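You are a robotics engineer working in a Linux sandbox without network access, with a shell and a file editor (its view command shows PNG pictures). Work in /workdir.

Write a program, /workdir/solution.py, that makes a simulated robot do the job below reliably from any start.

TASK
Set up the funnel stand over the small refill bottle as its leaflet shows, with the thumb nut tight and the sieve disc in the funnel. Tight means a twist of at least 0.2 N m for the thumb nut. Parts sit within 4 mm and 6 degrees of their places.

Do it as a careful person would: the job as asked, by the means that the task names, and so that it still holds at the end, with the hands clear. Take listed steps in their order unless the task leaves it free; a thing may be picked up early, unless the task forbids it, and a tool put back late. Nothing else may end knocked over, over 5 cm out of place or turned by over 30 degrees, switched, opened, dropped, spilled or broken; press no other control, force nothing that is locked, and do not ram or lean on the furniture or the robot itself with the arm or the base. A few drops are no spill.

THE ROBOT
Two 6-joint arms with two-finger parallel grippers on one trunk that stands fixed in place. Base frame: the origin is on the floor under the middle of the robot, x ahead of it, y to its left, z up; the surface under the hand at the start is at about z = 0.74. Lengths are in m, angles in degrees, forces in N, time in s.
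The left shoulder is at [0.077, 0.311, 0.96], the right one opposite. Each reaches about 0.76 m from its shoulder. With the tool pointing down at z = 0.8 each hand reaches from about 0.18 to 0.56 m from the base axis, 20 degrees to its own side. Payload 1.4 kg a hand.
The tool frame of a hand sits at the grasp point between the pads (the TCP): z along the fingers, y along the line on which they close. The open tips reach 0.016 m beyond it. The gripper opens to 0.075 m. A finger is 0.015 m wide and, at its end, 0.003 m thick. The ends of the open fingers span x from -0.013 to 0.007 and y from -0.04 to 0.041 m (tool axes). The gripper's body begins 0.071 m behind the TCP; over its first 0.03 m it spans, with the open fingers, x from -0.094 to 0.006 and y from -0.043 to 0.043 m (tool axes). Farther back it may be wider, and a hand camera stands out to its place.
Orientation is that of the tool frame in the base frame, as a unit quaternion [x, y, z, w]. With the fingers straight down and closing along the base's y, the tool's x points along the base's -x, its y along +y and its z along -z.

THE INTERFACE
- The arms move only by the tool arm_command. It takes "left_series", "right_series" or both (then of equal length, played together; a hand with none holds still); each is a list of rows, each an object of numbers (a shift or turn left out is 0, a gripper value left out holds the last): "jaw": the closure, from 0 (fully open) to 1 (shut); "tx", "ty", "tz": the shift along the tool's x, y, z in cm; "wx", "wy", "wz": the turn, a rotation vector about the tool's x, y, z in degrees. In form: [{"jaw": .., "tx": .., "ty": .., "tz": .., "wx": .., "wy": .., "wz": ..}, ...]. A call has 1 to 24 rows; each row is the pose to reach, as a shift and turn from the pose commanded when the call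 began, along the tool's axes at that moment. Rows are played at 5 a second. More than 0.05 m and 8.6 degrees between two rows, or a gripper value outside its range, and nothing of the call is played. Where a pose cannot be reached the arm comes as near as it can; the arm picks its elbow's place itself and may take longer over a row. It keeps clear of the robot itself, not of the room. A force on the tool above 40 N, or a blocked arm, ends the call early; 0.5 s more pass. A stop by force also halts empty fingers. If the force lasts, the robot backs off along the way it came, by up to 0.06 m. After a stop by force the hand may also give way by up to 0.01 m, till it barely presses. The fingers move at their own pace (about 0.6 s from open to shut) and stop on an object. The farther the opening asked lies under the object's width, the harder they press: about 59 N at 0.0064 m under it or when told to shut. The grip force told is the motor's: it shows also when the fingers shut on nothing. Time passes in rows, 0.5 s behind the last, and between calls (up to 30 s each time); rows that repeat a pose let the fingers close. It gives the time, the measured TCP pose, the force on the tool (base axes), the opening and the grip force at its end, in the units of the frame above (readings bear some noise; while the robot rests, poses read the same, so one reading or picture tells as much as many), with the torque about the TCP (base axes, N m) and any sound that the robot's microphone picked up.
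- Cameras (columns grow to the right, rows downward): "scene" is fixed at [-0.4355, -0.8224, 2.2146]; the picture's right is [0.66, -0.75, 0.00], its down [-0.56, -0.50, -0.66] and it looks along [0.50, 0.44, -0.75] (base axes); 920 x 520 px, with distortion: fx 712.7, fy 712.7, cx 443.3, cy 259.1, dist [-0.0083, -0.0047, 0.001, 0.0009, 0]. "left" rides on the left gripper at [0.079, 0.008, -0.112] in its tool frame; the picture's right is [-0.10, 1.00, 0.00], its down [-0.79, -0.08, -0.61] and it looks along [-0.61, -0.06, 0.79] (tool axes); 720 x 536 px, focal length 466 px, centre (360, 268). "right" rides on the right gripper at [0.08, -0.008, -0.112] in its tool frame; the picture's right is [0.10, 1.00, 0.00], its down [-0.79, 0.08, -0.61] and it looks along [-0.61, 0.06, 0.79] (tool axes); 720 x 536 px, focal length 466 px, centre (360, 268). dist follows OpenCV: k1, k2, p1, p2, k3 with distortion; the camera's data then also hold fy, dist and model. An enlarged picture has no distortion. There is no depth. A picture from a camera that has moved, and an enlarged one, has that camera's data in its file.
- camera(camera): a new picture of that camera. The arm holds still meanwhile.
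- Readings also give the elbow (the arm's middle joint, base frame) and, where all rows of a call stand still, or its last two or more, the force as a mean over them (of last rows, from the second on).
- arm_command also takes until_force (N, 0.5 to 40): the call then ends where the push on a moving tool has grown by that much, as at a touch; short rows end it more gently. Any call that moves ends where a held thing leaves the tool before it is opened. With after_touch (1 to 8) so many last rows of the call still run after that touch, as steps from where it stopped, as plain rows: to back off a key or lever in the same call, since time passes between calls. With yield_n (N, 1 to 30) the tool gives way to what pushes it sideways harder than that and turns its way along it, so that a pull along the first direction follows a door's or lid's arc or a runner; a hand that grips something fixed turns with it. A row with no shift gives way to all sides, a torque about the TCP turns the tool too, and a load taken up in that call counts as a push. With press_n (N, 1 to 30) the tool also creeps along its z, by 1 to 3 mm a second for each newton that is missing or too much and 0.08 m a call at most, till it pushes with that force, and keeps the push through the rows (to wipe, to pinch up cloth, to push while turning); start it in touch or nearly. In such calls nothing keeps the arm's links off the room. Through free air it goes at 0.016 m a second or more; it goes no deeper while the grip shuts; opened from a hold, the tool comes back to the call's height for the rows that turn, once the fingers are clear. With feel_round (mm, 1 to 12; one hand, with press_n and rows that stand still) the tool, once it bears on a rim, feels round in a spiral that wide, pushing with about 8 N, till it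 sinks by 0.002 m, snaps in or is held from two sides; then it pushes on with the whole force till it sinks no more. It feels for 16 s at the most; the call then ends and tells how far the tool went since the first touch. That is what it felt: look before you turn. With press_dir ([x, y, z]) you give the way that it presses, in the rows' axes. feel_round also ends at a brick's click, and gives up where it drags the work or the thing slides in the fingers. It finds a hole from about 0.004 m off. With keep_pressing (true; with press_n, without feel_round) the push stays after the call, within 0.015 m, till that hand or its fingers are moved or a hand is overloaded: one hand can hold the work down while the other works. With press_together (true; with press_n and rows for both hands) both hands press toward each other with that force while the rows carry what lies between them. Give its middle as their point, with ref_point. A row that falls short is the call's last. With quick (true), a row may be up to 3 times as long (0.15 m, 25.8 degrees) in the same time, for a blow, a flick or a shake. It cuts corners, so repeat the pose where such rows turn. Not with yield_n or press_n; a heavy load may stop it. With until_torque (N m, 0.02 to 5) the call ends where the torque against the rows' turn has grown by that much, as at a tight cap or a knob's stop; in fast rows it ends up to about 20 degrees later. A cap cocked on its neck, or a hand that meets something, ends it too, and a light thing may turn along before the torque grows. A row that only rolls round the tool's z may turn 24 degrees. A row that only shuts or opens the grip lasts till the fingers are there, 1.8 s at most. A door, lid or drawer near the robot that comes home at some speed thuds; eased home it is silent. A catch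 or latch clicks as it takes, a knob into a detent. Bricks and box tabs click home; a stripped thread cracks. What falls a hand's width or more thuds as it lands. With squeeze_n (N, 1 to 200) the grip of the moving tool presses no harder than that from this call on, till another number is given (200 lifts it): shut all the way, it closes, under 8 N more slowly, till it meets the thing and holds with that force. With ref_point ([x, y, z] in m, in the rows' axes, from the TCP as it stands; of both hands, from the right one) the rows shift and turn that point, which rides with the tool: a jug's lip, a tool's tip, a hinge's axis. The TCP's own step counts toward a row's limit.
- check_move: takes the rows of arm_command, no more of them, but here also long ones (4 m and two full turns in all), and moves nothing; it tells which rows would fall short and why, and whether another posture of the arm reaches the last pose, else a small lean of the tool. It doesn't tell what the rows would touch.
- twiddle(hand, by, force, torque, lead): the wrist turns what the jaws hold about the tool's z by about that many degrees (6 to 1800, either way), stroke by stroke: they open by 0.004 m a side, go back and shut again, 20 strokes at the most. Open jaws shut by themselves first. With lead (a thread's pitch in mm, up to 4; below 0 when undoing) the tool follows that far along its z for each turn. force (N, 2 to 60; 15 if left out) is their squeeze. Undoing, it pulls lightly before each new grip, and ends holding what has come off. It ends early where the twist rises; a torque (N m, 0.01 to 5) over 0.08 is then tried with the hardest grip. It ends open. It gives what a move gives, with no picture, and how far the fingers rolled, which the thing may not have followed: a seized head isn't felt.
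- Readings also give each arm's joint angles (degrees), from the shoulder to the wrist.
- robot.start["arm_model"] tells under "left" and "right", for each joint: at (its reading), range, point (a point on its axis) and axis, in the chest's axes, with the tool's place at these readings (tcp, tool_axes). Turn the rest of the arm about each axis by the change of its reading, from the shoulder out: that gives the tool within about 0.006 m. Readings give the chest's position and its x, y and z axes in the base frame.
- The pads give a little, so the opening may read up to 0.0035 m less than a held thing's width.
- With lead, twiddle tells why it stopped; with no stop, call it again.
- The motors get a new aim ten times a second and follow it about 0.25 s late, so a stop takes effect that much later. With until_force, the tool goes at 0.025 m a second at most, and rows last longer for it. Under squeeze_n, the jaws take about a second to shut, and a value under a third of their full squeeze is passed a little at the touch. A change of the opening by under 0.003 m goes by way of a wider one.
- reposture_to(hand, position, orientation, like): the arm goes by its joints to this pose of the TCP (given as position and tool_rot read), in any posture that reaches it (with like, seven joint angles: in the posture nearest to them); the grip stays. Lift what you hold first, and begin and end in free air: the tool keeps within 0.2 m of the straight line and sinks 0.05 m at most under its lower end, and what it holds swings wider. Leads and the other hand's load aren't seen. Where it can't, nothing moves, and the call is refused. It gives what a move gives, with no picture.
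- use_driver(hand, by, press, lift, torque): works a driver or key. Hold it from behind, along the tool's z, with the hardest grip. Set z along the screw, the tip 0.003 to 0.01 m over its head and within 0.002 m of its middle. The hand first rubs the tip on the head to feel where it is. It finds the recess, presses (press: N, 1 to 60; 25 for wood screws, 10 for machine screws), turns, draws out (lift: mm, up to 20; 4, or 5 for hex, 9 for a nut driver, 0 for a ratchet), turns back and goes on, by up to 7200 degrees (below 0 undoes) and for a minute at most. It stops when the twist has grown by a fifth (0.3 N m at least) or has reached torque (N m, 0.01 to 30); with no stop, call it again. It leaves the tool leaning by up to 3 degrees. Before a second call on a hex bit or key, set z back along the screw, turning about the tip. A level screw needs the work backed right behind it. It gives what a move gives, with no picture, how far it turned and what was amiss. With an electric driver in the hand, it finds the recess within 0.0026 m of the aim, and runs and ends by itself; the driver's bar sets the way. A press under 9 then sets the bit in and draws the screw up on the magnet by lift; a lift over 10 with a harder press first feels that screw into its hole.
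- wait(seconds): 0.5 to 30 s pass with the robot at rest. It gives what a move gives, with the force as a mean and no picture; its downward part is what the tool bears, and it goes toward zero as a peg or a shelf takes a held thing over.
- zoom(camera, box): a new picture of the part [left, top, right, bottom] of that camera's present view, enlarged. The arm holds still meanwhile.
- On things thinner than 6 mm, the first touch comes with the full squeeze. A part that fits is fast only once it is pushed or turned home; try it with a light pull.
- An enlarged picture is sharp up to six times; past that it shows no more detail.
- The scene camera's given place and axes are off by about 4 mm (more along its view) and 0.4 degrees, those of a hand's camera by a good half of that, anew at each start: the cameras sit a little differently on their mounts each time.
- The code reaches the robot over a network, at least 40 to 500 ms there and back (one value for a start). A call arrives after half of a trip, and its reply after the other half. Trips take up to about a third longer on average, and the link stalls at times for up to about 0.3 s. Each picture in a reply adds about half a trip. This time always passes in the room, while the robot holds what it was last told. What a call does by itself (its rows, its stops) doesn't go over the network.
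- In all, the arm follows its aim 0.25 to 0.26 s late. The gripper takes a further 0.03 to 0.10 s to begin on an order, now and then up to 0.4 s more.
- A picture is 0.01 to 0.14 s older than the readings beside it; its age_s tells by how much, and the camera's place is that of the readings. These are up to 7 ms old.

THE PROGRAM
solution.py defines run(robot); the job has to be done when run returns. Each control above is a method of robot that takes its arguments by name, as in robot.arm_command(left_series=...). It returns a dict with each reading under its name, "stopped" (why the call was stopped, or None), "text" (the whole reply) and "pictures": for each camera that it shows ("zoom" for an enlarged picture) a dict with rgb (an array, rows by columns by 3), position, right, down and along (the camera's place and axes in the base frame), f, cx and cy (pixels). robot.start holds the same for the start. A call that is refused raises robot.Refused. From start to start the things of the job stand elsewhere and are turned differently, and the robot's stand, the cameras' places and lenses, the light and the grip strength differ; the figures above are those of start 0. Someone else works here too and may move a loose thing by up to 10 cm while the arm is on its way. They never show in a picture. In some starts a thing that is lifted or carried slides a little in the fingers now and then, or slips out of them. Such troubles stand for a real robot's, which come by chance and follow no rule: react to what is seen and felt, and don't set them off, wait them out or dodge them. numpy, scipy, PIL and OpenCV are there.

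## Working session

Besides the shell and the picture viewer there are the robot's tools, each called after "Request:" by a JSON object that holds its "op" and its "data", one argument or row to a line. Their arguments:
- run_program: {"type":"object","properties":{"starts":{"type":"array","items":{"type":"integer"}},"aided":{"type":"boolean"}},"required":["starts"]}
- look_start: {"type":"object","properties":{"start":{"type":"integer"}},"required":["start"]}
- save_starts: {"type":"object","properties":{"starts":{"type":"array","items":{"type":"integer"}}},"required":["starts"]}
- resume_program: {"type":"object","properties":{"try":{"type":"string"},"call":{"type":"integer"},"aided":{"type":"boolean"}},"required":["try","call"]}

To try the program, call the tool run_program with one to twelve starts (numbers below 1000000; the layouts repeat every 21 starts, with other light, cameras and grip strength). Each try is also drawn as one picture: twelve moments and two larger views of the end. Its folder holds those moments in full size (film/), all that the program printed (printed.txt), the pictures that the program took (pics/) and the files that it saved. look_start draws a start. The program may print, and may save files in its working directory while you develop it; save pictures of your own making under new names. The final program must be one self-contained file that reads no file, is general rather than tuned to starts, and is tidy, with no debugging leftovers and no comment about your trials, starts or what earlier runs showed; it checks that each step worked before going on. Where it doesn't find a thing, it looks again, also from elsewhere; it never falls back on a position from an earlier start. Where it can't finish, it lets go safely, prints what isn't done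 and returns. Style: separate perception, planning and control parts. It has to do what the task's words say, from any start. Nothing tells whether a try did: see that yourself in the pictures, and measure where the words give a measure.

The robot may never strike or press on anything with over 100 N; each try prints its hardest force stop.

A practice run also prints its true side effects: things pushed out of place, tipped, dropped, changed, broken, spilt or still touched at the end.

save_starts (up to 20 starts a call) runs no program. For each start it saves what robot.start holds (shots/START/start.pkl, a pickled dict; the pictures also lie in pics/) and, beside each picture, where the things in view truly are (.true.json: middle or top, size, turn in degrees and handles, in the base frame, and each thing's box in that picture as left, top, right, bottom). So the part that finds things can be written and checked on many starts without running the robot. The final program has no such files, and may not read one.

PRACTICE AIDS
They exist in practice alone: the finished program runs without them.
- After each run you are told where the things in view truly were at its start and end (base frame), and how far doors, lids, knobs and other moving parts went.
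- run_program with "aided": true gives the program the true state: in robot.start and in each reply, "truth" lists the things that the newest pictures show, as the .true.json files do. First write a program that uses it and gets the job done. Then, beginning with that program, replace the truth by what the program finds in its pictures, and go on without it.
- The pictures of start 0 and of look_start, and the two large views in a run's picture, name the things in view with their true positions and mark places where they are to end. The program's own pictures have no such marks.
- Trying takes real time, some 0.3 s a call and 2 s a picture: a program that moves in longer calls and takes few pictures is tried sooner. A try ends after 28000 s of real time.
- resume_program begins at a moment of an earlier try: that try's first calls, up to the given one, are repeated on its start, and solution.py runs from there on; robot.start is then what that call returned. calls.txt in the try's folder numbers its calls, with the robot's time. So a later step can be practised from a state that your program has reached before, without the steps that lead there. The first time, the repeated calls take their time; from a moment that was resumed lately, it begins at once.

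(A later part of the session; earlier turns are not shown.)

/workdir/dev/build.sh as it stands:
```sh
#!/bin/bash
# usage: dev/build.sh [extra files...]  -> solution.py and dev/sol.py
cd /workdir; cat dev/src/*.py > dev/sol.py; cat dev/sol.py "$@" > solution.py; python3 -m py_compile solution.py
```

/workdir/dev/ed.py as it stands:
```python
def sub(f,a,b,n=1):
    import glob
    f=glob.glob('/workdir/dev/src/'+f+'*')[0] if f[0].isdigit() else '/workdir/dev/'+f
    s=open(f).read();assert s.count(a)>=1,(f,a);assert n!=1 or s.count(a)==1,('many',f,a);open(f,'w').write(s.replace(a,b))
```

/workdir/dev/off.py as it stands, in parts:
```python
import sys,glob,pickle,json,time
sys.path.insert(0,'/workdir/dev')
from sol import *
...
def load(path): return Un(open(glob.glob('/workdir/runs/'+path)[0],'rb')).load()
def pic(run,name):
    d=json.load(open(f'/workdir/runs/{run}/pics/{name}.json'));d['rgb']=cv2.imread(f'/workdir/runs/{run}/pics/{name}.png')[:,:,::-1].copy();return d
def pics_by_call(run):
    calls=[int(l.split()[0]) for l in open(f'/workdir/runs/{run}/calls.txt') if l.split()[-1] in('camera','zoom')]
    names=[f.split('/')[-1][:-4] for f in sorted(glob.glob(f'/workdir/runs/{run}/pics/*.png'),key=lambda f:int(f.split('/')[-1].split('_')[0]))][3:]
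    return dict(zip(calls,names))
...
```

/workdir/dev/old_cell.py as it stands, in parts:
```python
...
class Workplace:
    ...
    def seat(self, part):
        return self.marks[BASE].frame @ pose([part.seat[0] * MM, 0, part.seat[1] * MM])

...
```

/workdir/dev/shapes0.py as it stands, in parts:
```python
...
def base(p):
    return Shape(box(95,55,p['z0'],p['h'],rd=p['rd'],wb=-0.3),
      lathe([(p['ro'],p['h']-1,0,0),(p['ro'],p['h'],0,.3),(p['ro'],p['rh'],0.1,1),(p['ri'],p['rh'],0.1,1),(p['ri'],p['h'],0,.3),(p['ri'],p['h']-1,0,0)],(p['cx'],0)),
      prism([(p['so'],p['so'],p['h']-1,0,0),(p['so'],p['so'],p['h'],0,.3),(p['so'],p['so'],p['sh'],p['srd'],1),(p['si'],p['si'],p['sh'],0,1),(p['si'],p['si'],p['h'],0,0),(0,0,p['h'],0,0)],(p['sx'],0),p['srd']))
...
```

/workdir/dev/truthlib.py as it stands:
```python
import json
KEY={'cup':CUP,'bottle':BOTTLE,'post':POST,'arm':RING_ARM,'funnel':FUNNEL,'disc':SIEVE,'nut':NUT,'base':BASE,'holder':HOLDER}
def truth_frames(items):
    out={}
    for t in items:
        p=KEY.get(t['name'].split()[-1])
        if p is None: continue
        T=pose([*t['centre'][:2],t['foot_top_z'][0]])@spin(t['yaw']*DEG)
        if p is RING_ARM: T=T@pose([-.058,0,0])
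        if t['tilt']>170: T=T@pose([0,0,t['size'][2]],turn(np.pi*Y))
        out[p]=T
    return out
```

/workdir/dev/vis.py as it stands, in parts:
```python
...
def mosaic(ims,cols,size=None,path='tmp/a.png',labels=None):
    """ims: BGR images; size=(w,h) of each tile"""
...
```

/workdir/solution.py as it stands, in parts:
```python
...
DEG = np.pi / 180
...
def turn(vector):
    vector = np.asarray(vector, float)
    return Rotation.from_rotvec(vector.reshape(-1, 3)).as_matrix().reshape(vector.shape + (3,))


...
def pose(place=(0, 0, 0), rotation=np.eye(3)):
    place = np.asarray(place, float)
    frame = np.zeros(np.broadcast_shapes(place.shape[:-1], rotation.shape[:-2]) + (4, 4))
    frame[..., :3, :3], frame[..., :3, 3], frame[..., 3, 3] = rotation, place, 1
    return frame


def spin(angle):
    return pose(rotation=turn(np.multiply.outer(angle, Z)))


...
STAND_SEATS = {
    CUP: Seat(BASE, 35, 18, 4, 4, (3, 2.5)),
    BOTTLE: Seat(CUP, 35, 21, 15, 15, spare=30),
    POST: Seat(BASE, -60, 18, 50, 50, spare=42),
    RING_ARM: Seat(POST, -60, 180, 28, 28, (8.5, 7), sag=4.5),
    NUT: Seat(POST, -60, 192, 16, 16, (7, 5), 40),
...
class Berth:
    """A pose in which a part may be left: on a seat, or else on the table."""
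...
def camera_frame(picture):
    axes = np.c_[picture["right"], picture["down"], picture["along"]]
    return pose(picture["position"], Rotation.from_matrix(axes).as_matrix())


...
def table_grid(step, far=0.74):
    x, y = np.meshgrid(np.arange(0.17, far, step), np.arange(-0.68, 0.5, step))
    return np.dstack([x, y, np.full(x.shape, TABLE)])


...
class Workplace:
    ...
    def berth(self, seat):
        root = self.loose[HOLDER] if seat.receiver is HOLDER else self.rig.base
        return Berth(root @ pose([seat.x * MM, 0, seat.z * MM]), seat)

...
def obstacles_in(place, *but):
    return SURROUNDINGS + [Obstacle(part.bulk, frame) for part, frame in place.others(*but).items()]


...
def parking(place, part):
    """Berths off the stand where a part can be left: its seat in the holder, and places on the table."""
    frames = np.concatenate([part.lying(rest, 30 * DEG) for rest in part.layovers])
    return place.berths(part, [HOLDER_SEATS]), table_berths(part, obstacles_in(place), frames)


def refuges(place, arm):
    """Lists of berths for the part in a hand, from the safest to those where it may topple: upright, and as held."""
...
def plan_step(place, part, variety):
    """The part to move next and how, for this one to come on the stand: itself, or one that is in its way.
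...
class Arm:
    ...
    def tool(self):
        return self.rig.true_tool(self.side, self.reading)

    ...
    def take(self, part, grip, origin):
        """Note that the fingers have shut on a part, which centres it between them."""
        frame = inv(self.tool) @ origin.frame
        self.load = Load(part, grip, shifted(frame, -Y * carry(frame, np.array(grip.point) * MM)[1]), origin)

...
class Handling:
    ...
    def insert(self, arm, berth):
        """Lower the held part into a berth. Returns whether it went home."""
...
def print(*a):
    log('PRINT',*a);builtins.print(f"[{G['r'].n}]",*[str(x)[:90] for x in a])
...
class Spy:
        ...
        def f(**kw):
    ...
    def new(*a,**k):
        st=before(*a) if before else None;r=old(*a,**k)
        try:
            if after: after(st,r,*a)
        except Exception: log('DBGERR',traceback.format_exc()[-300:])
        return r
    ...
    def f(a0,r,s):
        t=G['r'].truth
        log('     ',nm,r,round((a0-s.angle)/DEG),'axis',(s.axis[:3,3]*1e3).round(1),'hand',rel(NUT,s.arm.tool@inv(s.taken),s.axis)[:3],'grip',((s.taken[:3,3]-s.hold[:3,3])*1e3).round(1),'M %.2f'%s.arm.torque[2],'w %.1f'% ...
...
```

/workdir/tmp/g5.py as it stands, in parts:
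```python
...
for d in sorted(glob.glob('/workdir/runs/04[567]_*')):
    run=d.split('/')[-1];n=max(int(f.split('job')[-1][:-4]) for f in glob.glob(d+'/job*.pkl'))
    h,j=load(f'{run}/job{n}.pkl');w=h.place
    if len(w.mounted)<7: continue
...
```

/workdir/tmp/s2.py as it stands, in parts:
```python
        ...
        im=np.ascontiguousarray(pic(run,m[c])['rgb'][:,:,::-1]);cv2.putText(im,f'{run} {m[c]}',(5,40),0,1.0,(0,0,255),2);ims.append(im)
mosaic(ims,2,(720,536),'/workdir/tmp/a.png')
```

Request:
{"op": "run_program", "data": {
  "starts": [357,358,359,360,361,363,366,373],
  "aided": true
}}

```text
start 357: the program ran to its end; ended at 884 s after 296 calls; force stops 0; side effects: none; picture: runs/055_start357/film.png
truly, at the start (base frame, m): drip cup middle [0.567, -0.464, 0.749], turned -38.0 degrees; small refill bottle middle [0.524, -0.285, 0.802], turned 33.0 degrees; square post middle [0.573, 0.097, 0.849], turned -66.0 degrees; ring arm middle [0.319, 0.047, 0.746], turned -179.0 degrees; small orange funnel middle [0.433, 0.21, 0.779], turned -97.0 degrees; sieve disc middle [0.292, -0.236, 0.755], turned -166.0 degrees; thumb nut middle [0.37, 0.231, 0.747], turned -61.0 degrees; funnel stand base middle [0.52, -0.1, 0.774], turned -90.0 degrees
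truly, at the end (base frame, m): drip cup middle [0.567, -0.464, 0.749], turned -38.0 degrees; small refill bottle middle [0.524, -0.285, 0.802], turned 33.0 degrees; square post middle [0.573, 0.097, 0.849], turned -66.0 degrees; ring arm middle [0.319, 0.047, 0.746], turned -179.0 degrees; small orange funnel middle [0.433, 0.21, 0.779], turned -97.0 degrees; sieve disc middle [0.292, -0.236, 0.755], turned -166.0 degrees; thumb nut middle [0.403, -0.301, 0.747], turned -180.0 degrees; funnel stand base middle [0.52, -0.1, 0.774], turned -90.0 degrees
[88] Setback: the thumb nut cannot be put there as it is held.
[131] UPSIDE DOWN T:[0.362, -0.052, 0.747] y-1.0 t180
[182] RIGHTED T:[0.298, 0.2, 0.747] y177.0 t0
[187] Setback: the thumb nut is not where it was.
[245] UPSIDE DOWN T:[0.4, -0.396, 0.747] y179.0 t180
[296] RIGHTED T:[0.403, -0.301, 0.747] y-180.0 t0
[296] CAPPED
calls 296 time 883 cpu 232

start 358: the program ran to its end; ended at 637 s after 255 calls; force stops 0; side effects: none; picture: runs/055_start358/film.png
truly, at the start (base frame, m): drip cup middle [0.292, 0.0, 0.749], turned 112.0 degrees; small refill bottle middle [0.27, -0.125, 0.802], turned 117.0 degrees; square post middle [0.512, 0.251, 0.849], turned -83.0 degrees; ring arm middle [0.294, 0.173, 0.746], turned -111.0 degrees; small orange funnel middle [0.364, 0.249, 0.779], turned 73.0 degrees; sieve disc middle [0.406, -0.206, 0.755], turned -53.0 degrees; thumb nut middle [0.597, 0.166, 0.747], turned -99.0 degrees; funnel holder middle [0.506, 0.3, 0.78], turned -83.0 degrees; funnel stand base middle [0.47, 0.0, 0.774], turned -90.0 degrees
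truly, at the end (base frame, m): drip cup middle [0.302, 0.006, 0.749], turned 112.0 degrees; small refill bottle middle [0.27, -0.125, 0.802], turned 117.0 degrees; square post middle [0.512, 0.251, 0.849], turned -83.0 degrees; ring arm middle [0.294, 0.173, 0.746], turned -111.0 degrees; small orange funnel middle [0.364, 0.249, 0.779], turned 73.0 degrees; sieve disc middle [0.406, -0.206, 0.755], turned -53.0 degrees; thumb nut middle [0.272, 0.32, 0.747], turned -177.0 degrees; funnel holder middle [0.506, 0.3, 0.78], turned -83.0 degrees; funnel stand base middle [0.47, 0.0, 0.774], turned -90.0 degrees
[68] Setback: the thumb nut is no longer in the fingers.
[80] Setback: the thumb nut is not where it was.
[127] Setback: the thumb nut cannot be put there as it is held.
[193] UPSIDE DOWN T:[0.393, 0.165, 0.747] y106.0 t180
[226] Setback: there is no room to grip the thumb nut.
[255] RIGHTED T:[0.272, 0.32, 0.747] y-177.0 t0
[255] CAPPED
calls 255 time 637 cpu 193

start 359: the program ran to its end; ended at 518 s after 233 calls; force stops 0; side effects: none; picture: runs/055_start359/film.png
truly, at the start (base frame, m): drip cup middle [0.393, -0.144, 0.749], turned -53.0 degrees; small refill bottle middle [0.349, -0.263, 0.802], turned 73.0 degrees; square post middle [0.53, 0.082, 0.849], turned -70.0 degrees; ring arm middle [0.324, 0.032, 0.746], turned 125.0 degrees; small orange funnel middle [0.535, 0.296, 0.779], turned -61.0 degrees; sieve disc middle [0.542, -0.33, 0.755], turned -127.0 degrees; thumb nut middle [0.372, 0.227, 0.747], turned 24.0 degrees; funnel holder middle [0.513, 0.129, 0.78], turned -70.0 degrees; funnel stand base middle [0.52, -0.1, 0.774], turned -90.0 degrees
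truly, at the end (base frame, m): drip cup middle [0.393, -0.144, 0.749], turned -53.0 degrees; small refill bottle middle [0.349, -0.263, 0.802], turned 73.0 degrees; square post middle [0.53, 0.082, 0.849], turned -70.0 degrees; ring arm middle [0.324, 0.032, 0.746], turned 125.0 degrees; small orange funnel middle [0.535, 0.296, 0.779], turned -61.0 degrees; sieve disc middle [0.542, -0.33, 0.755], turned -127.0 degrees; thumb nut middle [0.39, -0.379, 0.747], turned 174.0 degrees; funnel stand base middle [0.52, -0.1, 0.774], turned -90.0 degrees
[106] UPSIDE DOWN T:[0.396, 0.297, 0.747] y-34.0 t180
[147] Setback: the thumb nut cannot be put there as it is held.
[171] Setback: the thumb nut cannot be put there as it is held.
[195] Setback: the thumb nut cannot be put there as it is held.
[233] RIGHTED T:[0.39, -0.379, 0.747] y174.0 t0
[233] CAPPED
calls 233 time 518 cpu 180

start 360: the program ran to its end; ended at 693 s after 289 calls; force stops 0; side effects: none; picture: runs/055_start360/film.png
truly, at the start (base frame, m): drip cup middle [0.403, -0.156, 0.749], turned 159.0 degrees; small refill bottle middle [0.427, -0.366, 0.802], turned 73.0 degrees; square post middle [0.628, 0.014, 0.849], turned -93.0 degrees; ring arm middle [0.496, 0.077, 0.746], turned 79.0 degrees; small orange funnel middle [0.518, 0.21, 0.779], turned -115.0 degrees; sieve disc middle [0.508, -0.342, 0.755], turned 70.0 degrees; thumb nut middle [0.591, -0.379, 0.747], turned -56.0 degrees
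truly, at the end (base frame, m): drip cup middle [0.403, -0.156, 0.749], turned 159.0 degrees; small refill bottle middle [0.427, -0.366, 0.802], turned 73.0 degrees; square post middle [0.628, 0.014, 0.849], turned -93.0 degrees; ring arm middle [0.496, 0.077, 0.746], turned 79.0 degrees; small orange funnel middle [0.518, 0.21, 0.779], turned -115.0 degrees; sieve disc middle [0.508, -0.342, 0.755], turned 70.0 degrees; thumb nut middle [0.283, -0.015, 0.747], turned 116.0 degrees; funnel holder middle [0.631, 0.064, 0.78], turned -93.0 degrees; funnel stand base middle [0.57, -0.2, 0.774], turned -90.0 degrees
[99] UPSIDE DOWN T:[0.38, 0.106, 0.747] y-179.0 t180
[137] Setback: the thumb nut cannot be put there as it is held.
[179] RIGHTED T:[0.282, -0.019, 0.747] y-14.0 t0
[236] UPSIDE DOWN T:[0.398, 0.203, 0.748] y51.0 t177
[289] RIGHTED T:[0.283, -0.015, 0.747] y116.0 t0
[289] CAPPED
calls 289 time 693 cpu 227

start 361: the program ran to its end; ended at 2559 s after 802 calls; force stops 0; side effects: fs nut on the floor; picture: runs/055_start361/film.png
truly, at the start (base frame, m): drip cup middle [0.311, -0.179, 0.749], turned 148.0 degrees; small refill bottle middle [0.205, -0.448, 0.802], turned 176.0 degrees; square post middle [0.655, 0.021, 0.849], turned -155.0 degrees; ring arm middle [0.403, 0.004, 0.746], turned -144.0 degrees; small orange funnel middle [0.465, 0.054, 0.779], turned -84.0 degrees; sieve disc middle [0.424, -0.298, 0.755], turned -3.0 degrees; thumb nut middle [0.616, -0.18, 0.747], turned 38.0 degrees; funnel stand base middle [0.509, -0.156, 0.774], turned -135.0 degrees; funnel stand leaflet middle [0.722, -0.323, 0.873], turned -134.0 degrees; funnel holder middle [0.7, 0.042, 0.78], turned -155.0 degrees
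truly, at the end (base frame, m): drip cup middle [0.485, -0.181, 0.767], turned 89.0 degrees; small refill bottle middle [0.485, -0.18, 0.823], turned -139.0 degrees; square post middle [0.551, -0.114, 0.853], turned -135.0 degrees; ring arm middle [0.51, -0.155, 0.923], turned -135.0 degrees; small orange funnel middle [0.736, 0.059, 0.797], turned -12.0 degrees; sieve disc middle [0.424, -0.298, 0.755], turned -3.0 degrees; thumb nut middle [0.269, 0.193, 0.007], turned 128.0 degrees
[134] Setback: not found: thumb nut.
[343] Setback: not found: thumb nut.
[381] Setback: not found: thumb nut.
[416] Setback: not found: thumb nut.
[452] Setback: not found: thumb nut.
[488] Setback: not found: thumb nut.
[522] Setback: not found: thumb nut.
[559] Setback: not found: thumb nut.
[593] Setback: not found: thumb nut.
[629] Setback: not found: thumb nut.
[662] Setback: not found: thumb nut.
[697] Setback: not found: thumb nut.
[730] Setback: not found: thumb nut.
[764] Setback: not found: thumb nut.
[801] Setback: not found: thumb nut.
[802] Not in place: thumb nut, funnel, sieve disc.
calls 802 time 2559 cpu 573

start 363: the program ran to its end; ended at 691 s after 302 calls; force stops 0; side effects: none; picture: runs/055_start363/film.png
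truly, at the start (base frame, m): drip cup middle [0.477, -0.298, 0.749], turned 65.0 degrees; small refill bottle middle [0.367, -0.161, 0.802], turned 109.0 degrees; square post middle [0.67, 0.131, 0.849], turned -53.0 degrees; ring arm middle [0.487, 0.244, 0.746], turned 105.0 degrees; small orange funnel middle [0.45, 0.288, 0.791], turned 28.0 degrees; sieve disc middle [0.63, -0.248, 0.755], turned -23.0 degrees; thumb nut middle [0.506, 0.101, 0.747], turned 28.0 degrees
truly, at the end (base frame, m): drip cup middle [0.477, -0.298, 0.749], turned 65.0 degrees; small refill bottle middle [0.367, -0.161, 0.802], turned 109.0 degrees; square post middle [0.67, 0.131, 0.849], turned -53.0 degrees; ring arm middle [0.487, 0.244, 0.746], turned 105.0 degrees; small orange funnel middle [0.45, 0.288, 0.791], turned 28.0 degrees; sieve disc middle [0.63, -0.248, 0.755], turned -23.0 degrees; thumb nut middle [0.303, 0.283, 0.747], turned -72.0 degrees; funnel holder middle [0.64, 0.171, 0.78], turned -53.0 degrees; funnel stand base middle [0.57, -0.05, 0.774], turned -90.0 degrees
[99] UPSIDE DOWN T:[0.403, 0.102, 0.748] y-100.0 t178
[140] Setback: the thumb nut cannot be put there as it is held.
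[164] Setback: the thumb nut cannot be put there as it is held.
[188] Setback: the thumb nut cannot be put there as it is held.
[212] Setback: the thumb nut cannot be put there as it is held.
[237] Setback: the thumb nut is no longer in the fingers.
[302] RIGHTED T:[0.303, 0.283, 0.747] y-72.0 t0
[302] CAPPED
calls 302 time 691 cpu 259

start 366: the program ran to its end; ended at 791 s after 350 calls; force stops 0; side effects: none; picture: runs/055_start366/film.png
truly, at the start (base frame, m): drip cup middle [0.35, -0.338, 0.749], turned -128.0 degrees; small refill bottle middle [0.509, -0.589, 0.802], turned 44.0 degrees; square post middle [0.484, 0.104, 0.849], turned -110.0 degrees; ring arm middle [0.269, 0.025, 0.746], turned 43.0 degrees; small orange funnel middle [0.525, 0.038, 0.779], turned 87.0 degrees; sieve disc middle [0.508, -0.437, 0.755], turned 2.0 degrees; thumb nut middle [0.332, -0.086, 0.747], turned -23.0 degrees; funnel holder middle [0.501, 0.151, 0.78], turned -110.0 degrees; funnel stand base middle [0.47, -0.15, 0.774], turned -90.0 degrees
truly, at the end (base frame, m): drip cup middle [0.35, -0.338, 0.749], turned -128.0 degrees; small refill bottle middle [0.509, -0.589, 0.802], turned 44.0 degrees; square post middle [0.484, 0.104, 0.849], turned -110.0 degrees; ring arm middle [0.269, 0.025, 0.746], turned 43.0 degrees; small orange funnel middle [0.525, 0.038, 0.779], turned 87.0 degrees; sieve disc middle [0.508, -0.437, 0.755], turned 2.0 degrees; thumb nut middle [0.36, 0.198, 0.754], turned 151.0 degrees; funnel holder middle [0.501, 0.151, 0.78], turned -110.0 degrees; funnel stand base middle [0.47, -0.15, 0.774], turned -90.0 degrees
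[105] UPSIDE DOWN T:[0.406, 0.015, 0.747] y171.0 t180
[140] Setback: the thumb nut cannot be put there as it is held.
[164] Setback: the thumb nut cannot be put there as it is held.
[188] Setback: the thumb nut cannot be put there as it is held.
[215] Setback: the thumb nut cannot be put there as it is held.
[239] Setback: the thumb nut cannot be put there as it is held.
[263] Setback: the thumb nut cannot be put there as it is held.
[287] Setback: the thumb nut cannot be put there as it is held.
[311] Setback: the thumb nut cannot be put there as it is held.
[335] Setback: the thumb nut cannot be put there as it is held.
[350] CAPPED
calls 350 time 790 cpu 281

start 373: the program ran to its end; ended at 755 s after 288 calls; force stops 0; side effects: none; picture: runs/055_start373/film.png
truly, at the start (base frame, m): drip cup middle [0.517, -0.199, 0.749], turned 113.0 degrees; small refill bottle middle [0.526, -0.052, 0.802], turned 111.0 degrees; square post middle [0.49, 0.365, 0.849], turned -119.0 degrees; ring arm middle [0.364, 0.289, 0.746], turned 110.0 degrees; small orange funnel middle [0.368, 0.218, 0.779], turned -51.0 degrees; sieve disc middle [0.393, -0.116, 0.755], turned 172.0 degrees; thumb nut middle [0.364, 0.127, 0.747], turned -66.0 degrees; funnel stand base middle [0.52, 0.1, 0.774], turned -90.0 degrees; funnel holder middle [0.514, 0.409, 0.78], turned -119.0 degrees
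truly, at the end (base frame, m): drip cup middle [0.517, -0.199, 0.749], turned 113.0 degrees; small refill bottle middle [0.526, -0.052, 0.802], turned 111.0 degrees; square post middle [0.49, 0.365, 0.849], turned -119.0 degrees; ring arm middle [0.364, 0.289, 0.746], turned 110.0 degrees; small orange funnel middle [0.368, 0.218, 0.779], turned -51.0 degrees; thumb nut middle [0.276, 0.134, 0.747], turned -23.0 degrees; funnel stand base middle [0.52, 0.1, 0.774], turned -90.0 degrees; funnel holder middle [0.514, 0.409, 0.78], turned -119.0 degrees
[105] UPSIDE DOWN T:[0.375, 0.089, 0.748] y-89.0 t179
[145] Setback: the thumb nut cannot be put there as it is held.
[169] Setback: the thumb nut cannot be put there as it is held.
[193] Setback: the thumb nut cannot be put there as it is held.
[217] Setback: the thumb nut cannot be put there as it is held.
[243] Setback: the thumb nut cannot be put there as it is held.
[288] RIGHTED T:[0.276, 0.134, 0.747] y-23.0 t0
[288] CAPPED
calls 288 time 754 cpu 230
```

```bash
cd /workdir; dev/build.sh; grep -c "development only" solution.py; diff tmp/solution_052.py solution.py; echo; grep -n "TAKE\|PRINT\|examine\|MOVED\|insert" runs/055_start361/log.txt | cut -c1-210 | sed -n 1,26p; echo; grep -n "TAKE\|PRINT\| load\|grip w" runs/055_start366/log.txt | cut -c1-190 | sed -n '/UPSIDE/,$p' | head -34
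```

```text
0
881a882,886
> def sinking(part, frame):
>     """How deep in the table a measured pose lies, by errors of the readings."""
>     return np.clip(nearest_rest(part, frame)[2, 3] - frame[2, 3], 0, 4 * MM)
> 
> 
1109c1114
<         return Berth(frame)
---
>         return Berth(shifted(frame, sinking(part, frame) * Z))
2129c2134
<             if np.isinf(self.space(arm, but=[part]).strain(tools)).any():
---
>             if np.isinf(self.space(arm, but=[part]).strain(shifted(tools, (sinking(part, frame) + MM) * Z))).any():

21:[53 192s] TAKE thumb nut right 0 lean 52 cost 9.9 -> (array([ 0.3, -0.4,  0.8]), 90)
22:[56 215s]  examine thumb nut 0.84/1.00 0.84/1.00 0.48/1.00 ('at', [613.0, -183.0, 740.0], 'tilt', 0, 'd', [-0.4, 0.1, -0.2, -0.0, -0.2, -0.0]) T:[0.616, -0.18, 0.747] y38.0 t0 d1
23:[58 218s]  examine thumb nut 0.82/1.00 0.83/1.00 0.48/1.00 ('at', [613.0, -185.0, 740.0], 'tilt', 0, 'd', [-0.2, -1.5, -0.6, 0.0, -0.0, -0.0]) T:[0.616, -0.18, 0.747] y38.0 t0 d2
29:[73 241s]  insert True
30:[77 245s]  examine thumb nut 0.77/1.00 0.77/1.00 0.49/1.00 ('at', [338.0, -375.0, 753.0], 'tilt', 90, 'd', [7.6, -1.9, -0.0, 0.0, 0.0, 0.2]) T:[0.34, -0.377, 0.754] y180.0 t90 d5
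32:[77 245s] TAKE thumb nut right 1 lean -37 cost 5.1 -> (array([0.3, 0.2, 0.8]), 180)
33:[80 268s]  examine thumb nut 0.81/1.00 0.80/1.00 0.56/1.00 ('at', [338.0, -374.0, 753.0], 'tilt', 90, 'd', [0.2, 0.6, 0.1, 0.0, 0.0, -0.0]) T:[0.34, -0.377, 0.754] y180.0 t90 d6
34:[82 270s]  examine thumb nut 0.80/1.00 0.81/1.00 0.52/1.00 ('at', [338.0, -376.0, 753.0], 'tilt', 90, 'd', [-0.2, -1.7, 0.0, -0.0, 0.0, -0.4]) T:[0.34, -0.377, 0.754] y180.0 t90 d7
40:[98 296s]  insert True
42:[102 299s]  examine thumb nut 0.49/1.00 0.63/1.00 0.19/1.00 NONE T:[0.269, 0.193, 0.007] y128.0 t180 d10
54:[134 423s] PRINT Setback: not found: thumb nut.
56:[134 423s] TAKE drip cup right 0 lean 22 cost 0.0 -> base
57:[138 441s]  examine drip cup 0.70/1.00 0.71/1.00 0.69/1.00 ('at', [309.0, -184.0, 738.0], 'tilt', 0, 'd', [1.0, -0.1, -1.1, 0.0, -0.1, 0.0]) T:[0.311, -0.179, 0.749] y148.0 t0 d11
58:[140 444s]  examine drip cup 0.64/1.00 0.66/1.00 0.71/1.00 ('at', [309.0, -183.0, 738.0], 'tilt', 0, 'd', [0.3, 0.9, -0.4, 0.4, -0.1, 0.0]) T:[0.311, -0.179, 0.749] y148.0 t0 d12
68:[157 474s]  insert True
74:[163 478s] TAKE bottle right 0 lean 22 cost 0.0 -> drip cup
75:[168 496s]  examine bottle 0.84/0.78 0.85/0.78 ('at', [203.0, -455.0, 740.0], 'tilt', 1, 'd', [1.1, 2.0, 0.2, 0.2, -1.0, 0.0]) T:[0.205, -0.448, 0.802] y176.0 t0 d21
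76:[170 498s]  examine bottle 0.84/0.79 0.85/0.79 ('at', [205.0, -454.0, 740.0], 'tilt', 1, 'd', [1.2, 0.8, 0.1, 0.0, -0.1, 0.0]) T:[0.205, -0.448, 0.802] y176.0 t0 d22
89:[191 542s]  insert True
95:[197 546s] TAKE post left 0 lean 60 cost 1.2 -> base
96:[201 559s]  examine post 0.84/0.67 0.87/0.66 0.72/0.63 ('at', [653.0, 20.0, 756.0], 'tilt', 0, 'd', [1.5, 0.7, -0.3, 0.0, -0.1, -1.7]) T:[0.655, 0.021, 0.849] y-155.0 t0 d31
97:[203 561s]  examine post 0.88/0.70 0.89/0.70 0.71/0.65 ('at', [651.0, 19.0, 756.0], 'tilt', 0, 'd', [-2.1, -1.1, -0.3, 0.0, -0.0, -0.9]) T:[0.655, 0.021, 0.849] y-155.0 t0 d32
114:[231 608s]  insert True
120:[237 612s] TAKE funnel left 1 lean 60 cost 1.8 -> holder
121:[240 623s]  examine funnel 0.76/0.88 0.77/0.88 ('at', [462.0, 55.0, 740.0], 'tilt', 1, 'd', [2.5, 3.3, -0.4, 1.0, -0.0, 0.0]) T:[0.465, 0.054, 0.779] y-84.0 t0 d42
122:[242 625s]  examine funnel 0.79/0.92 0.78/0.93 ('at', [461.0, 52.0, 740.0], 'tilt', 1, 'd', [-1.8, -2.6, -0.5, 0.0, -0.0, -0.0]) T:[0.465, 0.054, 0.779] y-84.0 t0 d43

44:[105 312s] PRINT UPSIDE DOWN T:[0.406, 0.015, 0.747] y171.0 t180
45:[105 312s] TAKE thumb nut left 1 lean 52 cost 9.9 -> (array([0.4, 0.3, 0.8]), 90)
48:[112 340s]  grip w 25.4 miss [ 0.   0.3 -0.4] shift [ 0.4  0.   0.2 -0.   0.1  0.3]
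49:[114 341s]  load |71 [-0.5  1.5  0.5  0.1 -0.4 -0.1] w 25.4 d13
50:[118 350s]  load |74 79 |73 80 [ 0.3  0.3  0.6  0.1  1.7 -0.1] w 25.4 d14
56:[128 363s] TAKE thumb nut left 0 lean -38 cost 3.7 -> (array([ 0.3, -0.1,  0.7]), 0)
59:[138 406s]  grip w 26.0 miss [-0.4  0.6  0.5] shift [-0.  -1.3 -0.4  0.2 -0.   0.1]
60:[140 407s]  load |81 |78 [ 0.7 -0.5 -0.4 -0.1  2.6  0.1] w 26.0 d18
61:[140 407s] PRINT Setback: the thumb nut cannot be put there as it is held.
63:[142 407s]  load |81 65 |79 68 [-0.1 -0.2 -0.1 -0.   0.6  0. ] w 26.0 d19
64:[145 412s]  load |82 58 |80 62 [-0.2 -0.2 -0.9 -0.   0.   0. ] w 26.0 d20
71:[155 426s] TAKE thumb nut left 0 lean -37 cost 3.6 -> (array([ 0.3, -0.1,  0.7]), 0)
74:[162 453s]  grip w 25.6 miss [ 0.  -0.7 -0.3] shift [-0.7  0.  -1.  -0.  -0.1  0. ]
75:[164 455s]  load |81 |74 [ 0.  -0.3  0.  -0.   3.   0.1] w 25.6 d24
76:[164 455s] PRINT Setback: the thumb nut cannot be put there as it is held.
78:[166 455s]  load |80 53 |80 56 [-0.1 -0.1  0.1 -0.   0.7  0. ] w 25.6 d25
79:[169 458s]  load |82 58 |80 59 [ 0.1 -0.3 -0.4 -0.   0.1  0.1] w 25.6 d26
86:[179 472s] TAKE thumb nut left 0 lean -37 cost 3.8 -> (array([ 0.3, -0.1,  0.7]), 0)
89:[186 501s]  grip w 25.2 miss [ 0.4 -0.8  0.4] shift [-1.1 -0.3 -0.2 -0.1  0.4 -0.1]
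90:[188 502s]  load |84 |79 [-0.7 -0.3 -0.4 -0.   2.7  0. ] w 25.2 d30
91:[188 502s] PRINT Setback: the thumb nut cannot be put there as it is held.
93:[190 502s]  load |84 54 |80 55 [ 0.  -0.1  0.  -0.   0.5  0. ] w 25.2 d31
94:[193 505s]  load |85 58 |77 70 [ 0.6 -0.3  0.  -0.   0.2  0. ] w 25.2 d32
100:[203 519s] TAKE thumb nut left 0 lean -37 cost 4.0 -> (array([ 0.3, -0.1,  0.7]), 0)
103:[213 551s]  grip w 25.3 miss [-0.1 -0.2 -0.7] shift [ 0.6 -1.1  1.4  0.  -0.1 -0.1]
104:[215 552s]  load |82 [-0.4 -0.5 -0.5 -0.1  2.7  0.1] w 25.3 d36
105:[215 552s] PRINT Setback: the thumb nut cannot be put there as it is held.
107:[217 552s]  load |83 57 [ 0.  -0.3  0.1 -0.1  0.5  0.1] w 25.3 d37
108:[220 555s]  load |84 52 [ 0.8 -0.3  0.3 -0.1  0.1  0.1] w 25.3 d38
114:[230 569s] TAKE thumb nut left 0 lean -37 cost 4.7 -> (array([ 0.3, -0.1,  0.7]), 0)
117:[237 599s]  grip w 25.0 miss [-0.4 -0.6 -0.9] shift [-0.7 -0.8 -0.7  0.   0.  -0. ]
118:[239 600s]  load |82 |75 [-0.3 -0.2  0.1 -0.   3.2  0.1] w 25.0 d42
119:[239 600s] PRINT Setback: the thumb nut cannot be put there as it is held.
121:[241 600s]  load |82 52 |79 51 [ 0.  -0.1  0.  -0.   0.7  0. ] w 25.0 d43
```

```bash
cd /workdir; python3 - <<'E'
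import sys;sys.path.insert(0,'dev')
from ed import sub
sub('55','''def table_berths(part, obstacles, frames):
    """Berths for a part in each of these poses, at free spots within easy reach: in the middle, left and right."""
    spots = table_grid(0.02).reshape(-1, 3)
    spots = spots[(spots[:, 0] > 0.26) & (spots[:, 0] < 0.54) & (spots[:, 1] > -0.5) & (spots[:, 1] < 0.33)]
''','''def table_spots(base):
    """Spots within easy reach and well inside the table's front edge, which runs along the stand's base."""
    spots = table_grid(0.02).reshape(-1, 3)
    spots = spots[(spots[:, 0] > 0.26) & (spots[:, 0] < 0.54) & (spots[:, 1] > -0.5) & (spots[:, 1] < 0.33)]
    inward = base[:2, 1] * np.sign(base[:2, 1] @ base[:2, 3])
    return spots[spots[:, :2] @ inward > 0.26]


def table_berths(place, part, frames):
    """Berths for a part in each of these poses, at free spots of the table: in the middle, left and right."""
    spots, obstacles = table_spots(place.rig.base), obstacles_in(place)
''')
sub('55','table_berths(part, obstacles_in(place), frames)','table_berths(place, part, frames)')
sub('55','table_berths(part, obstacles_in(place), part.lying','table_berths(place, part, part.lying')
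sub('55','table_berths(part, obstacles_in(place), spin(','table_berths(place, part, spin(')
E
dev/build.sh; grep -n "table_berths\|table_spots" solution.py; awk 'length>120' solution.py; grep -n "    def project" -A8 solution.py; grep -n "^class View" -A30 solution.py | grep "def "
cat > tmp/m1.py <<'E'
import sys;sys.path.insert(0,'/workdir/dev')
from off import *
import os
ims=[]
for L in range(21):
    d=[x for x in sorted(glob.glob('/workdir/runs/04[5-7]_*')) if int(x.split('start')[1])%21==L and glob.glob(x+'/job*.pkl')]
    run=d[0].split('/')[-1];n=sorted(int(f.split('job')[-1][:-4]) for f in glob.glob(d[0]+'/job*.pkl'))[1]
    h,_=load(f'{run}/job{n}.pkl');m=pics_by_call(run);c=[c for c in m if 'scene' in m[c]][0];p=pic(run,m[c])
    R=np.array([p['right'],p['down'],p['along']]);im=np.ascontiguousarray(p['rgb'][:,:,::-1])
    def px(S): q=(S-p['position'])@R.T;return np.c_[p['f']*q[:,0]/q[:,2]+p['cx'],p['f']*q[:,1]/q[:,2]+p['cy']]
    old=px(table_spots(pose([.5,0,0],turn(-90*DEG*Z))));new=px(table_spots(h.rig.base))
    cv2.polylines(im,[cv2.convexHull(old.astype(np.int32))],True,(0,0,255),1);cv2.polylines(im,[cv2.convexHull(new.astype(np.int32))],True,(0,255,0),1)
    cx,cy=old.mean(0).astype(int);im=cv2.copyMakeBorder(im,200,200,250,250,0)[cy+200-130:cy+200+130,cx+250-160:cx+250+160].copy()
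    cv2.putText(im,f'L{L} {len(new)}/{len(old)}',(3,20),0,.7,(0,255,255),2);ims.append(im)
mosaic(ims,6,(320,260),'/workdir/tmp/a.png')
E
timeout 120 python3 tmp/m1.py
```

```text
1583:def table_spots(base):
1591:def table_berths(place, part, frames):
1593:    spots, obstacles = table_spots(place.rig.base), obstacles_in(place)
1687:    return place.berths(part, [HOLDER_SEATS]), table_berths(place, part, frames)
1696:    yield table_berths(place, part, part.lying((0, 0), 30 * DEG))
1699:    yield table_berths(place, part, spin(np.arange(0, 360, 30) * DEG) @ frame)
572-    def __init__(self, camera, picture):
586-    def eye(self):
589-    def pixels(self, points):
593-    def scale(self, point):
597-    def shows(self, points, screens=()):
```

View /workdir/tmp/a.png

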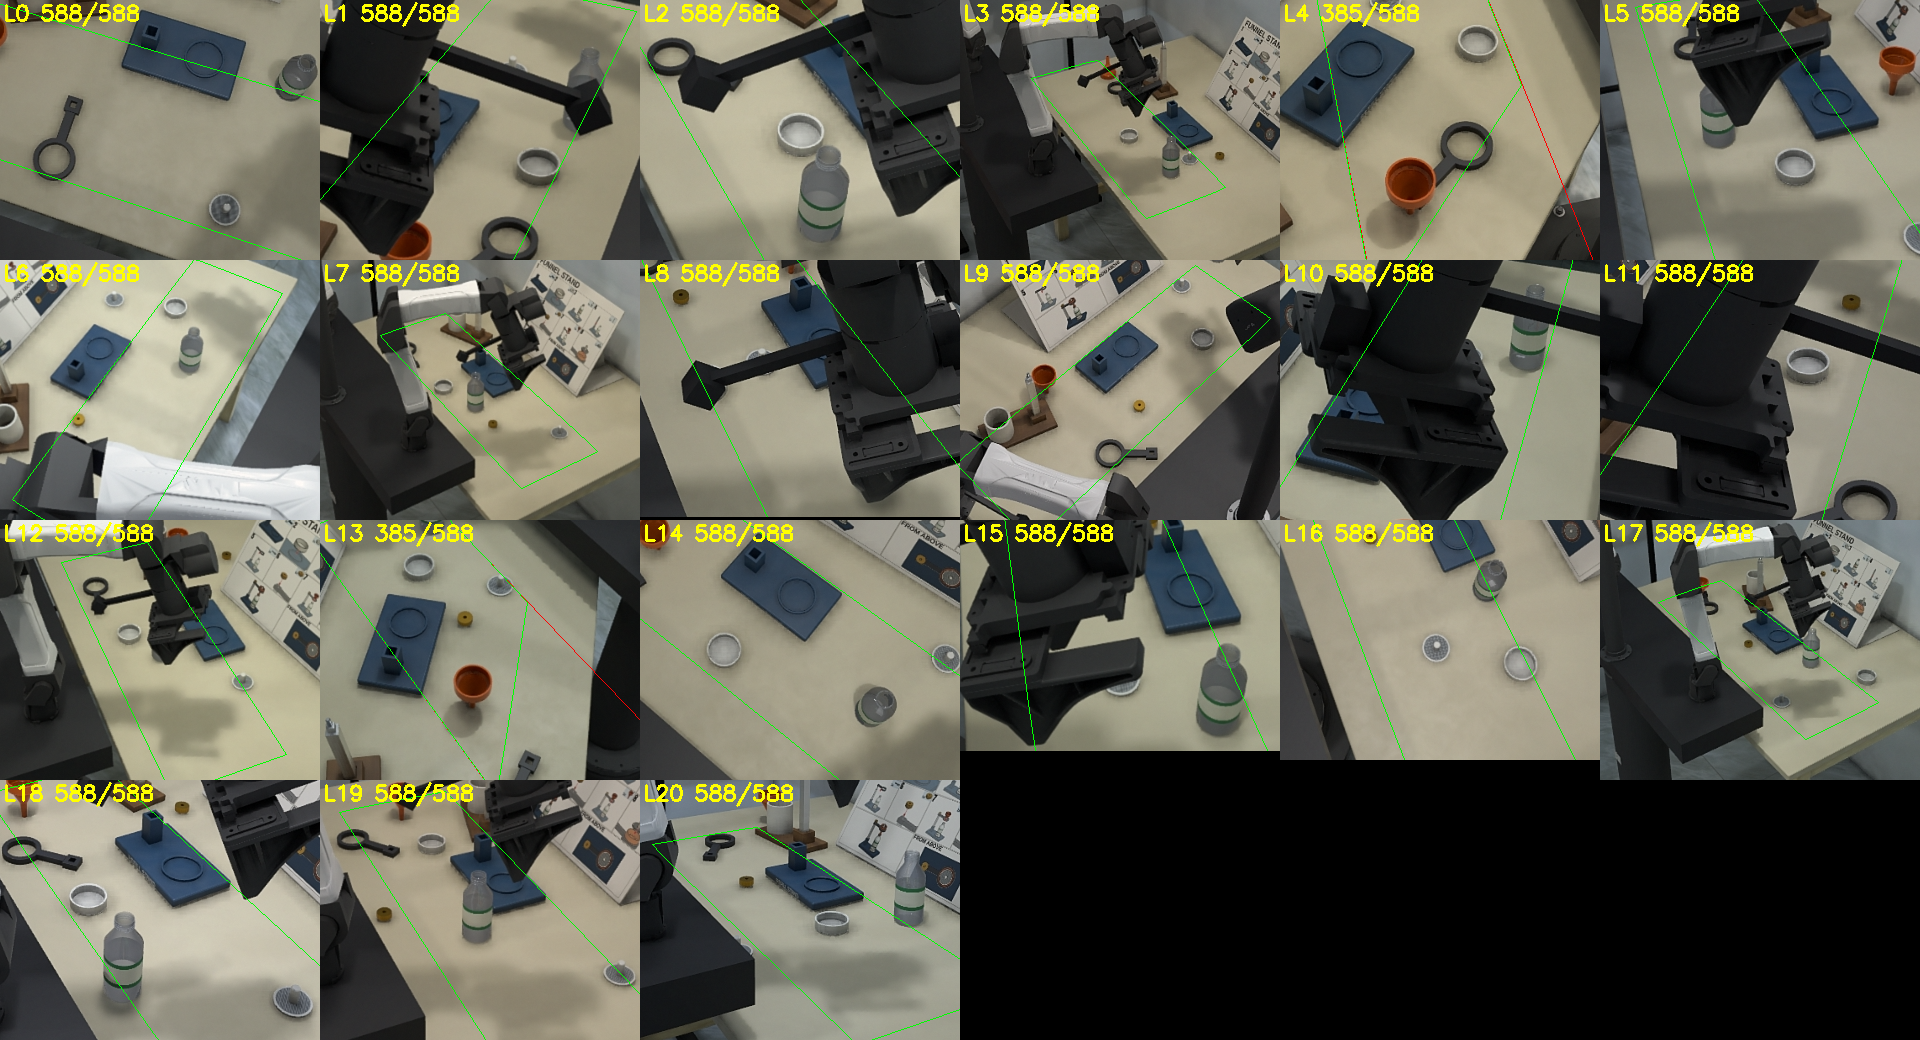

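```bash
cd /workdir; cat > tmp/m2.py <<'E'
import sys;sys.path.insert(0,'/workdir/dev')
from off import *
for run in sys.argv[1:]:
    d='/workdir/runs/'+run
    for n in sorted(int(f.split('job')[-1][:-4]) for f in glob.glob(d+'/job*.pkl'))[1:7]:
        h,_=load(f'{run}/job{n}.pkl');w=h.place;und=[p for p in STAND_SEATS if p not in w.mounted]
        if not und or und[0] not in w.loose: continue
        p,t=plan_step(w,und[0],0);hb,tb=parking(w,und[0])
        print(run,n,und[0].name,'->',p.name,t and (t.side,round(t.cost,1),t.berth.seat.receiver and t.berth.seat.receiver.name),len(tb),flush=True)
    a=h.arms['right'];a.take(p,t.grip,Berth(a.tool@inv(t.hold)));print([len(b) for b in refuges(w,a)])
E
(timeout 100 python3 tmp/m2.py 050_start340 > tmp/m2a.txt 2>&1 &); timeout 100 python3 tmp/m2.py 050_start349; sleep 2; cat tmp/m2a.txt; dev/build.sh; grep -c "development only" solution.py; cp -r dev/src tmp/src_056; cp solution.py tmp/solution_056.py
```

```text
050_start349 53 drip cup -> drip cup ('right', np.float64(0.0), 'base') 117
050_start349 101 bottle -> bottle ('right', np.float64(0.0), 'drip cup') 65
050_start349 131 post -> post ('left', np.float64(2.0), 'base') 24
050_start349 168 ring arm -> ring arm ('left', np.float64(1.3), None) 48
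050_start349 194 ring arm -> ring arm ('right', np.float64(0.0), 'post') 48
050_start349 227 thumb nut -> thumb nut ('right', np.float64(0.2), 'post') 117
[118, 117, 9, 108]
050_start340 52 drip cup -> drip cup ('right', np.float64(0.0), 'base') 117
050_start340 80 bottle -> bottle ('right', np.float64(0.0), 'drip cup') 78
050_start340 112 post -> post ('left', np.float64(1.2), 'base') 60
050_start340 150 ring arm -> funnel ('left', np.float64(1.6), 'holder') 72
050_start340 186 ring arm -> ring arm ('right', np.float64(0.1), 'post') 72
050_start340 221 thumb nut -> thumb nut ('right', np.float64(0.2), 'post') 117
[118, 117, 9, 108]
0
```

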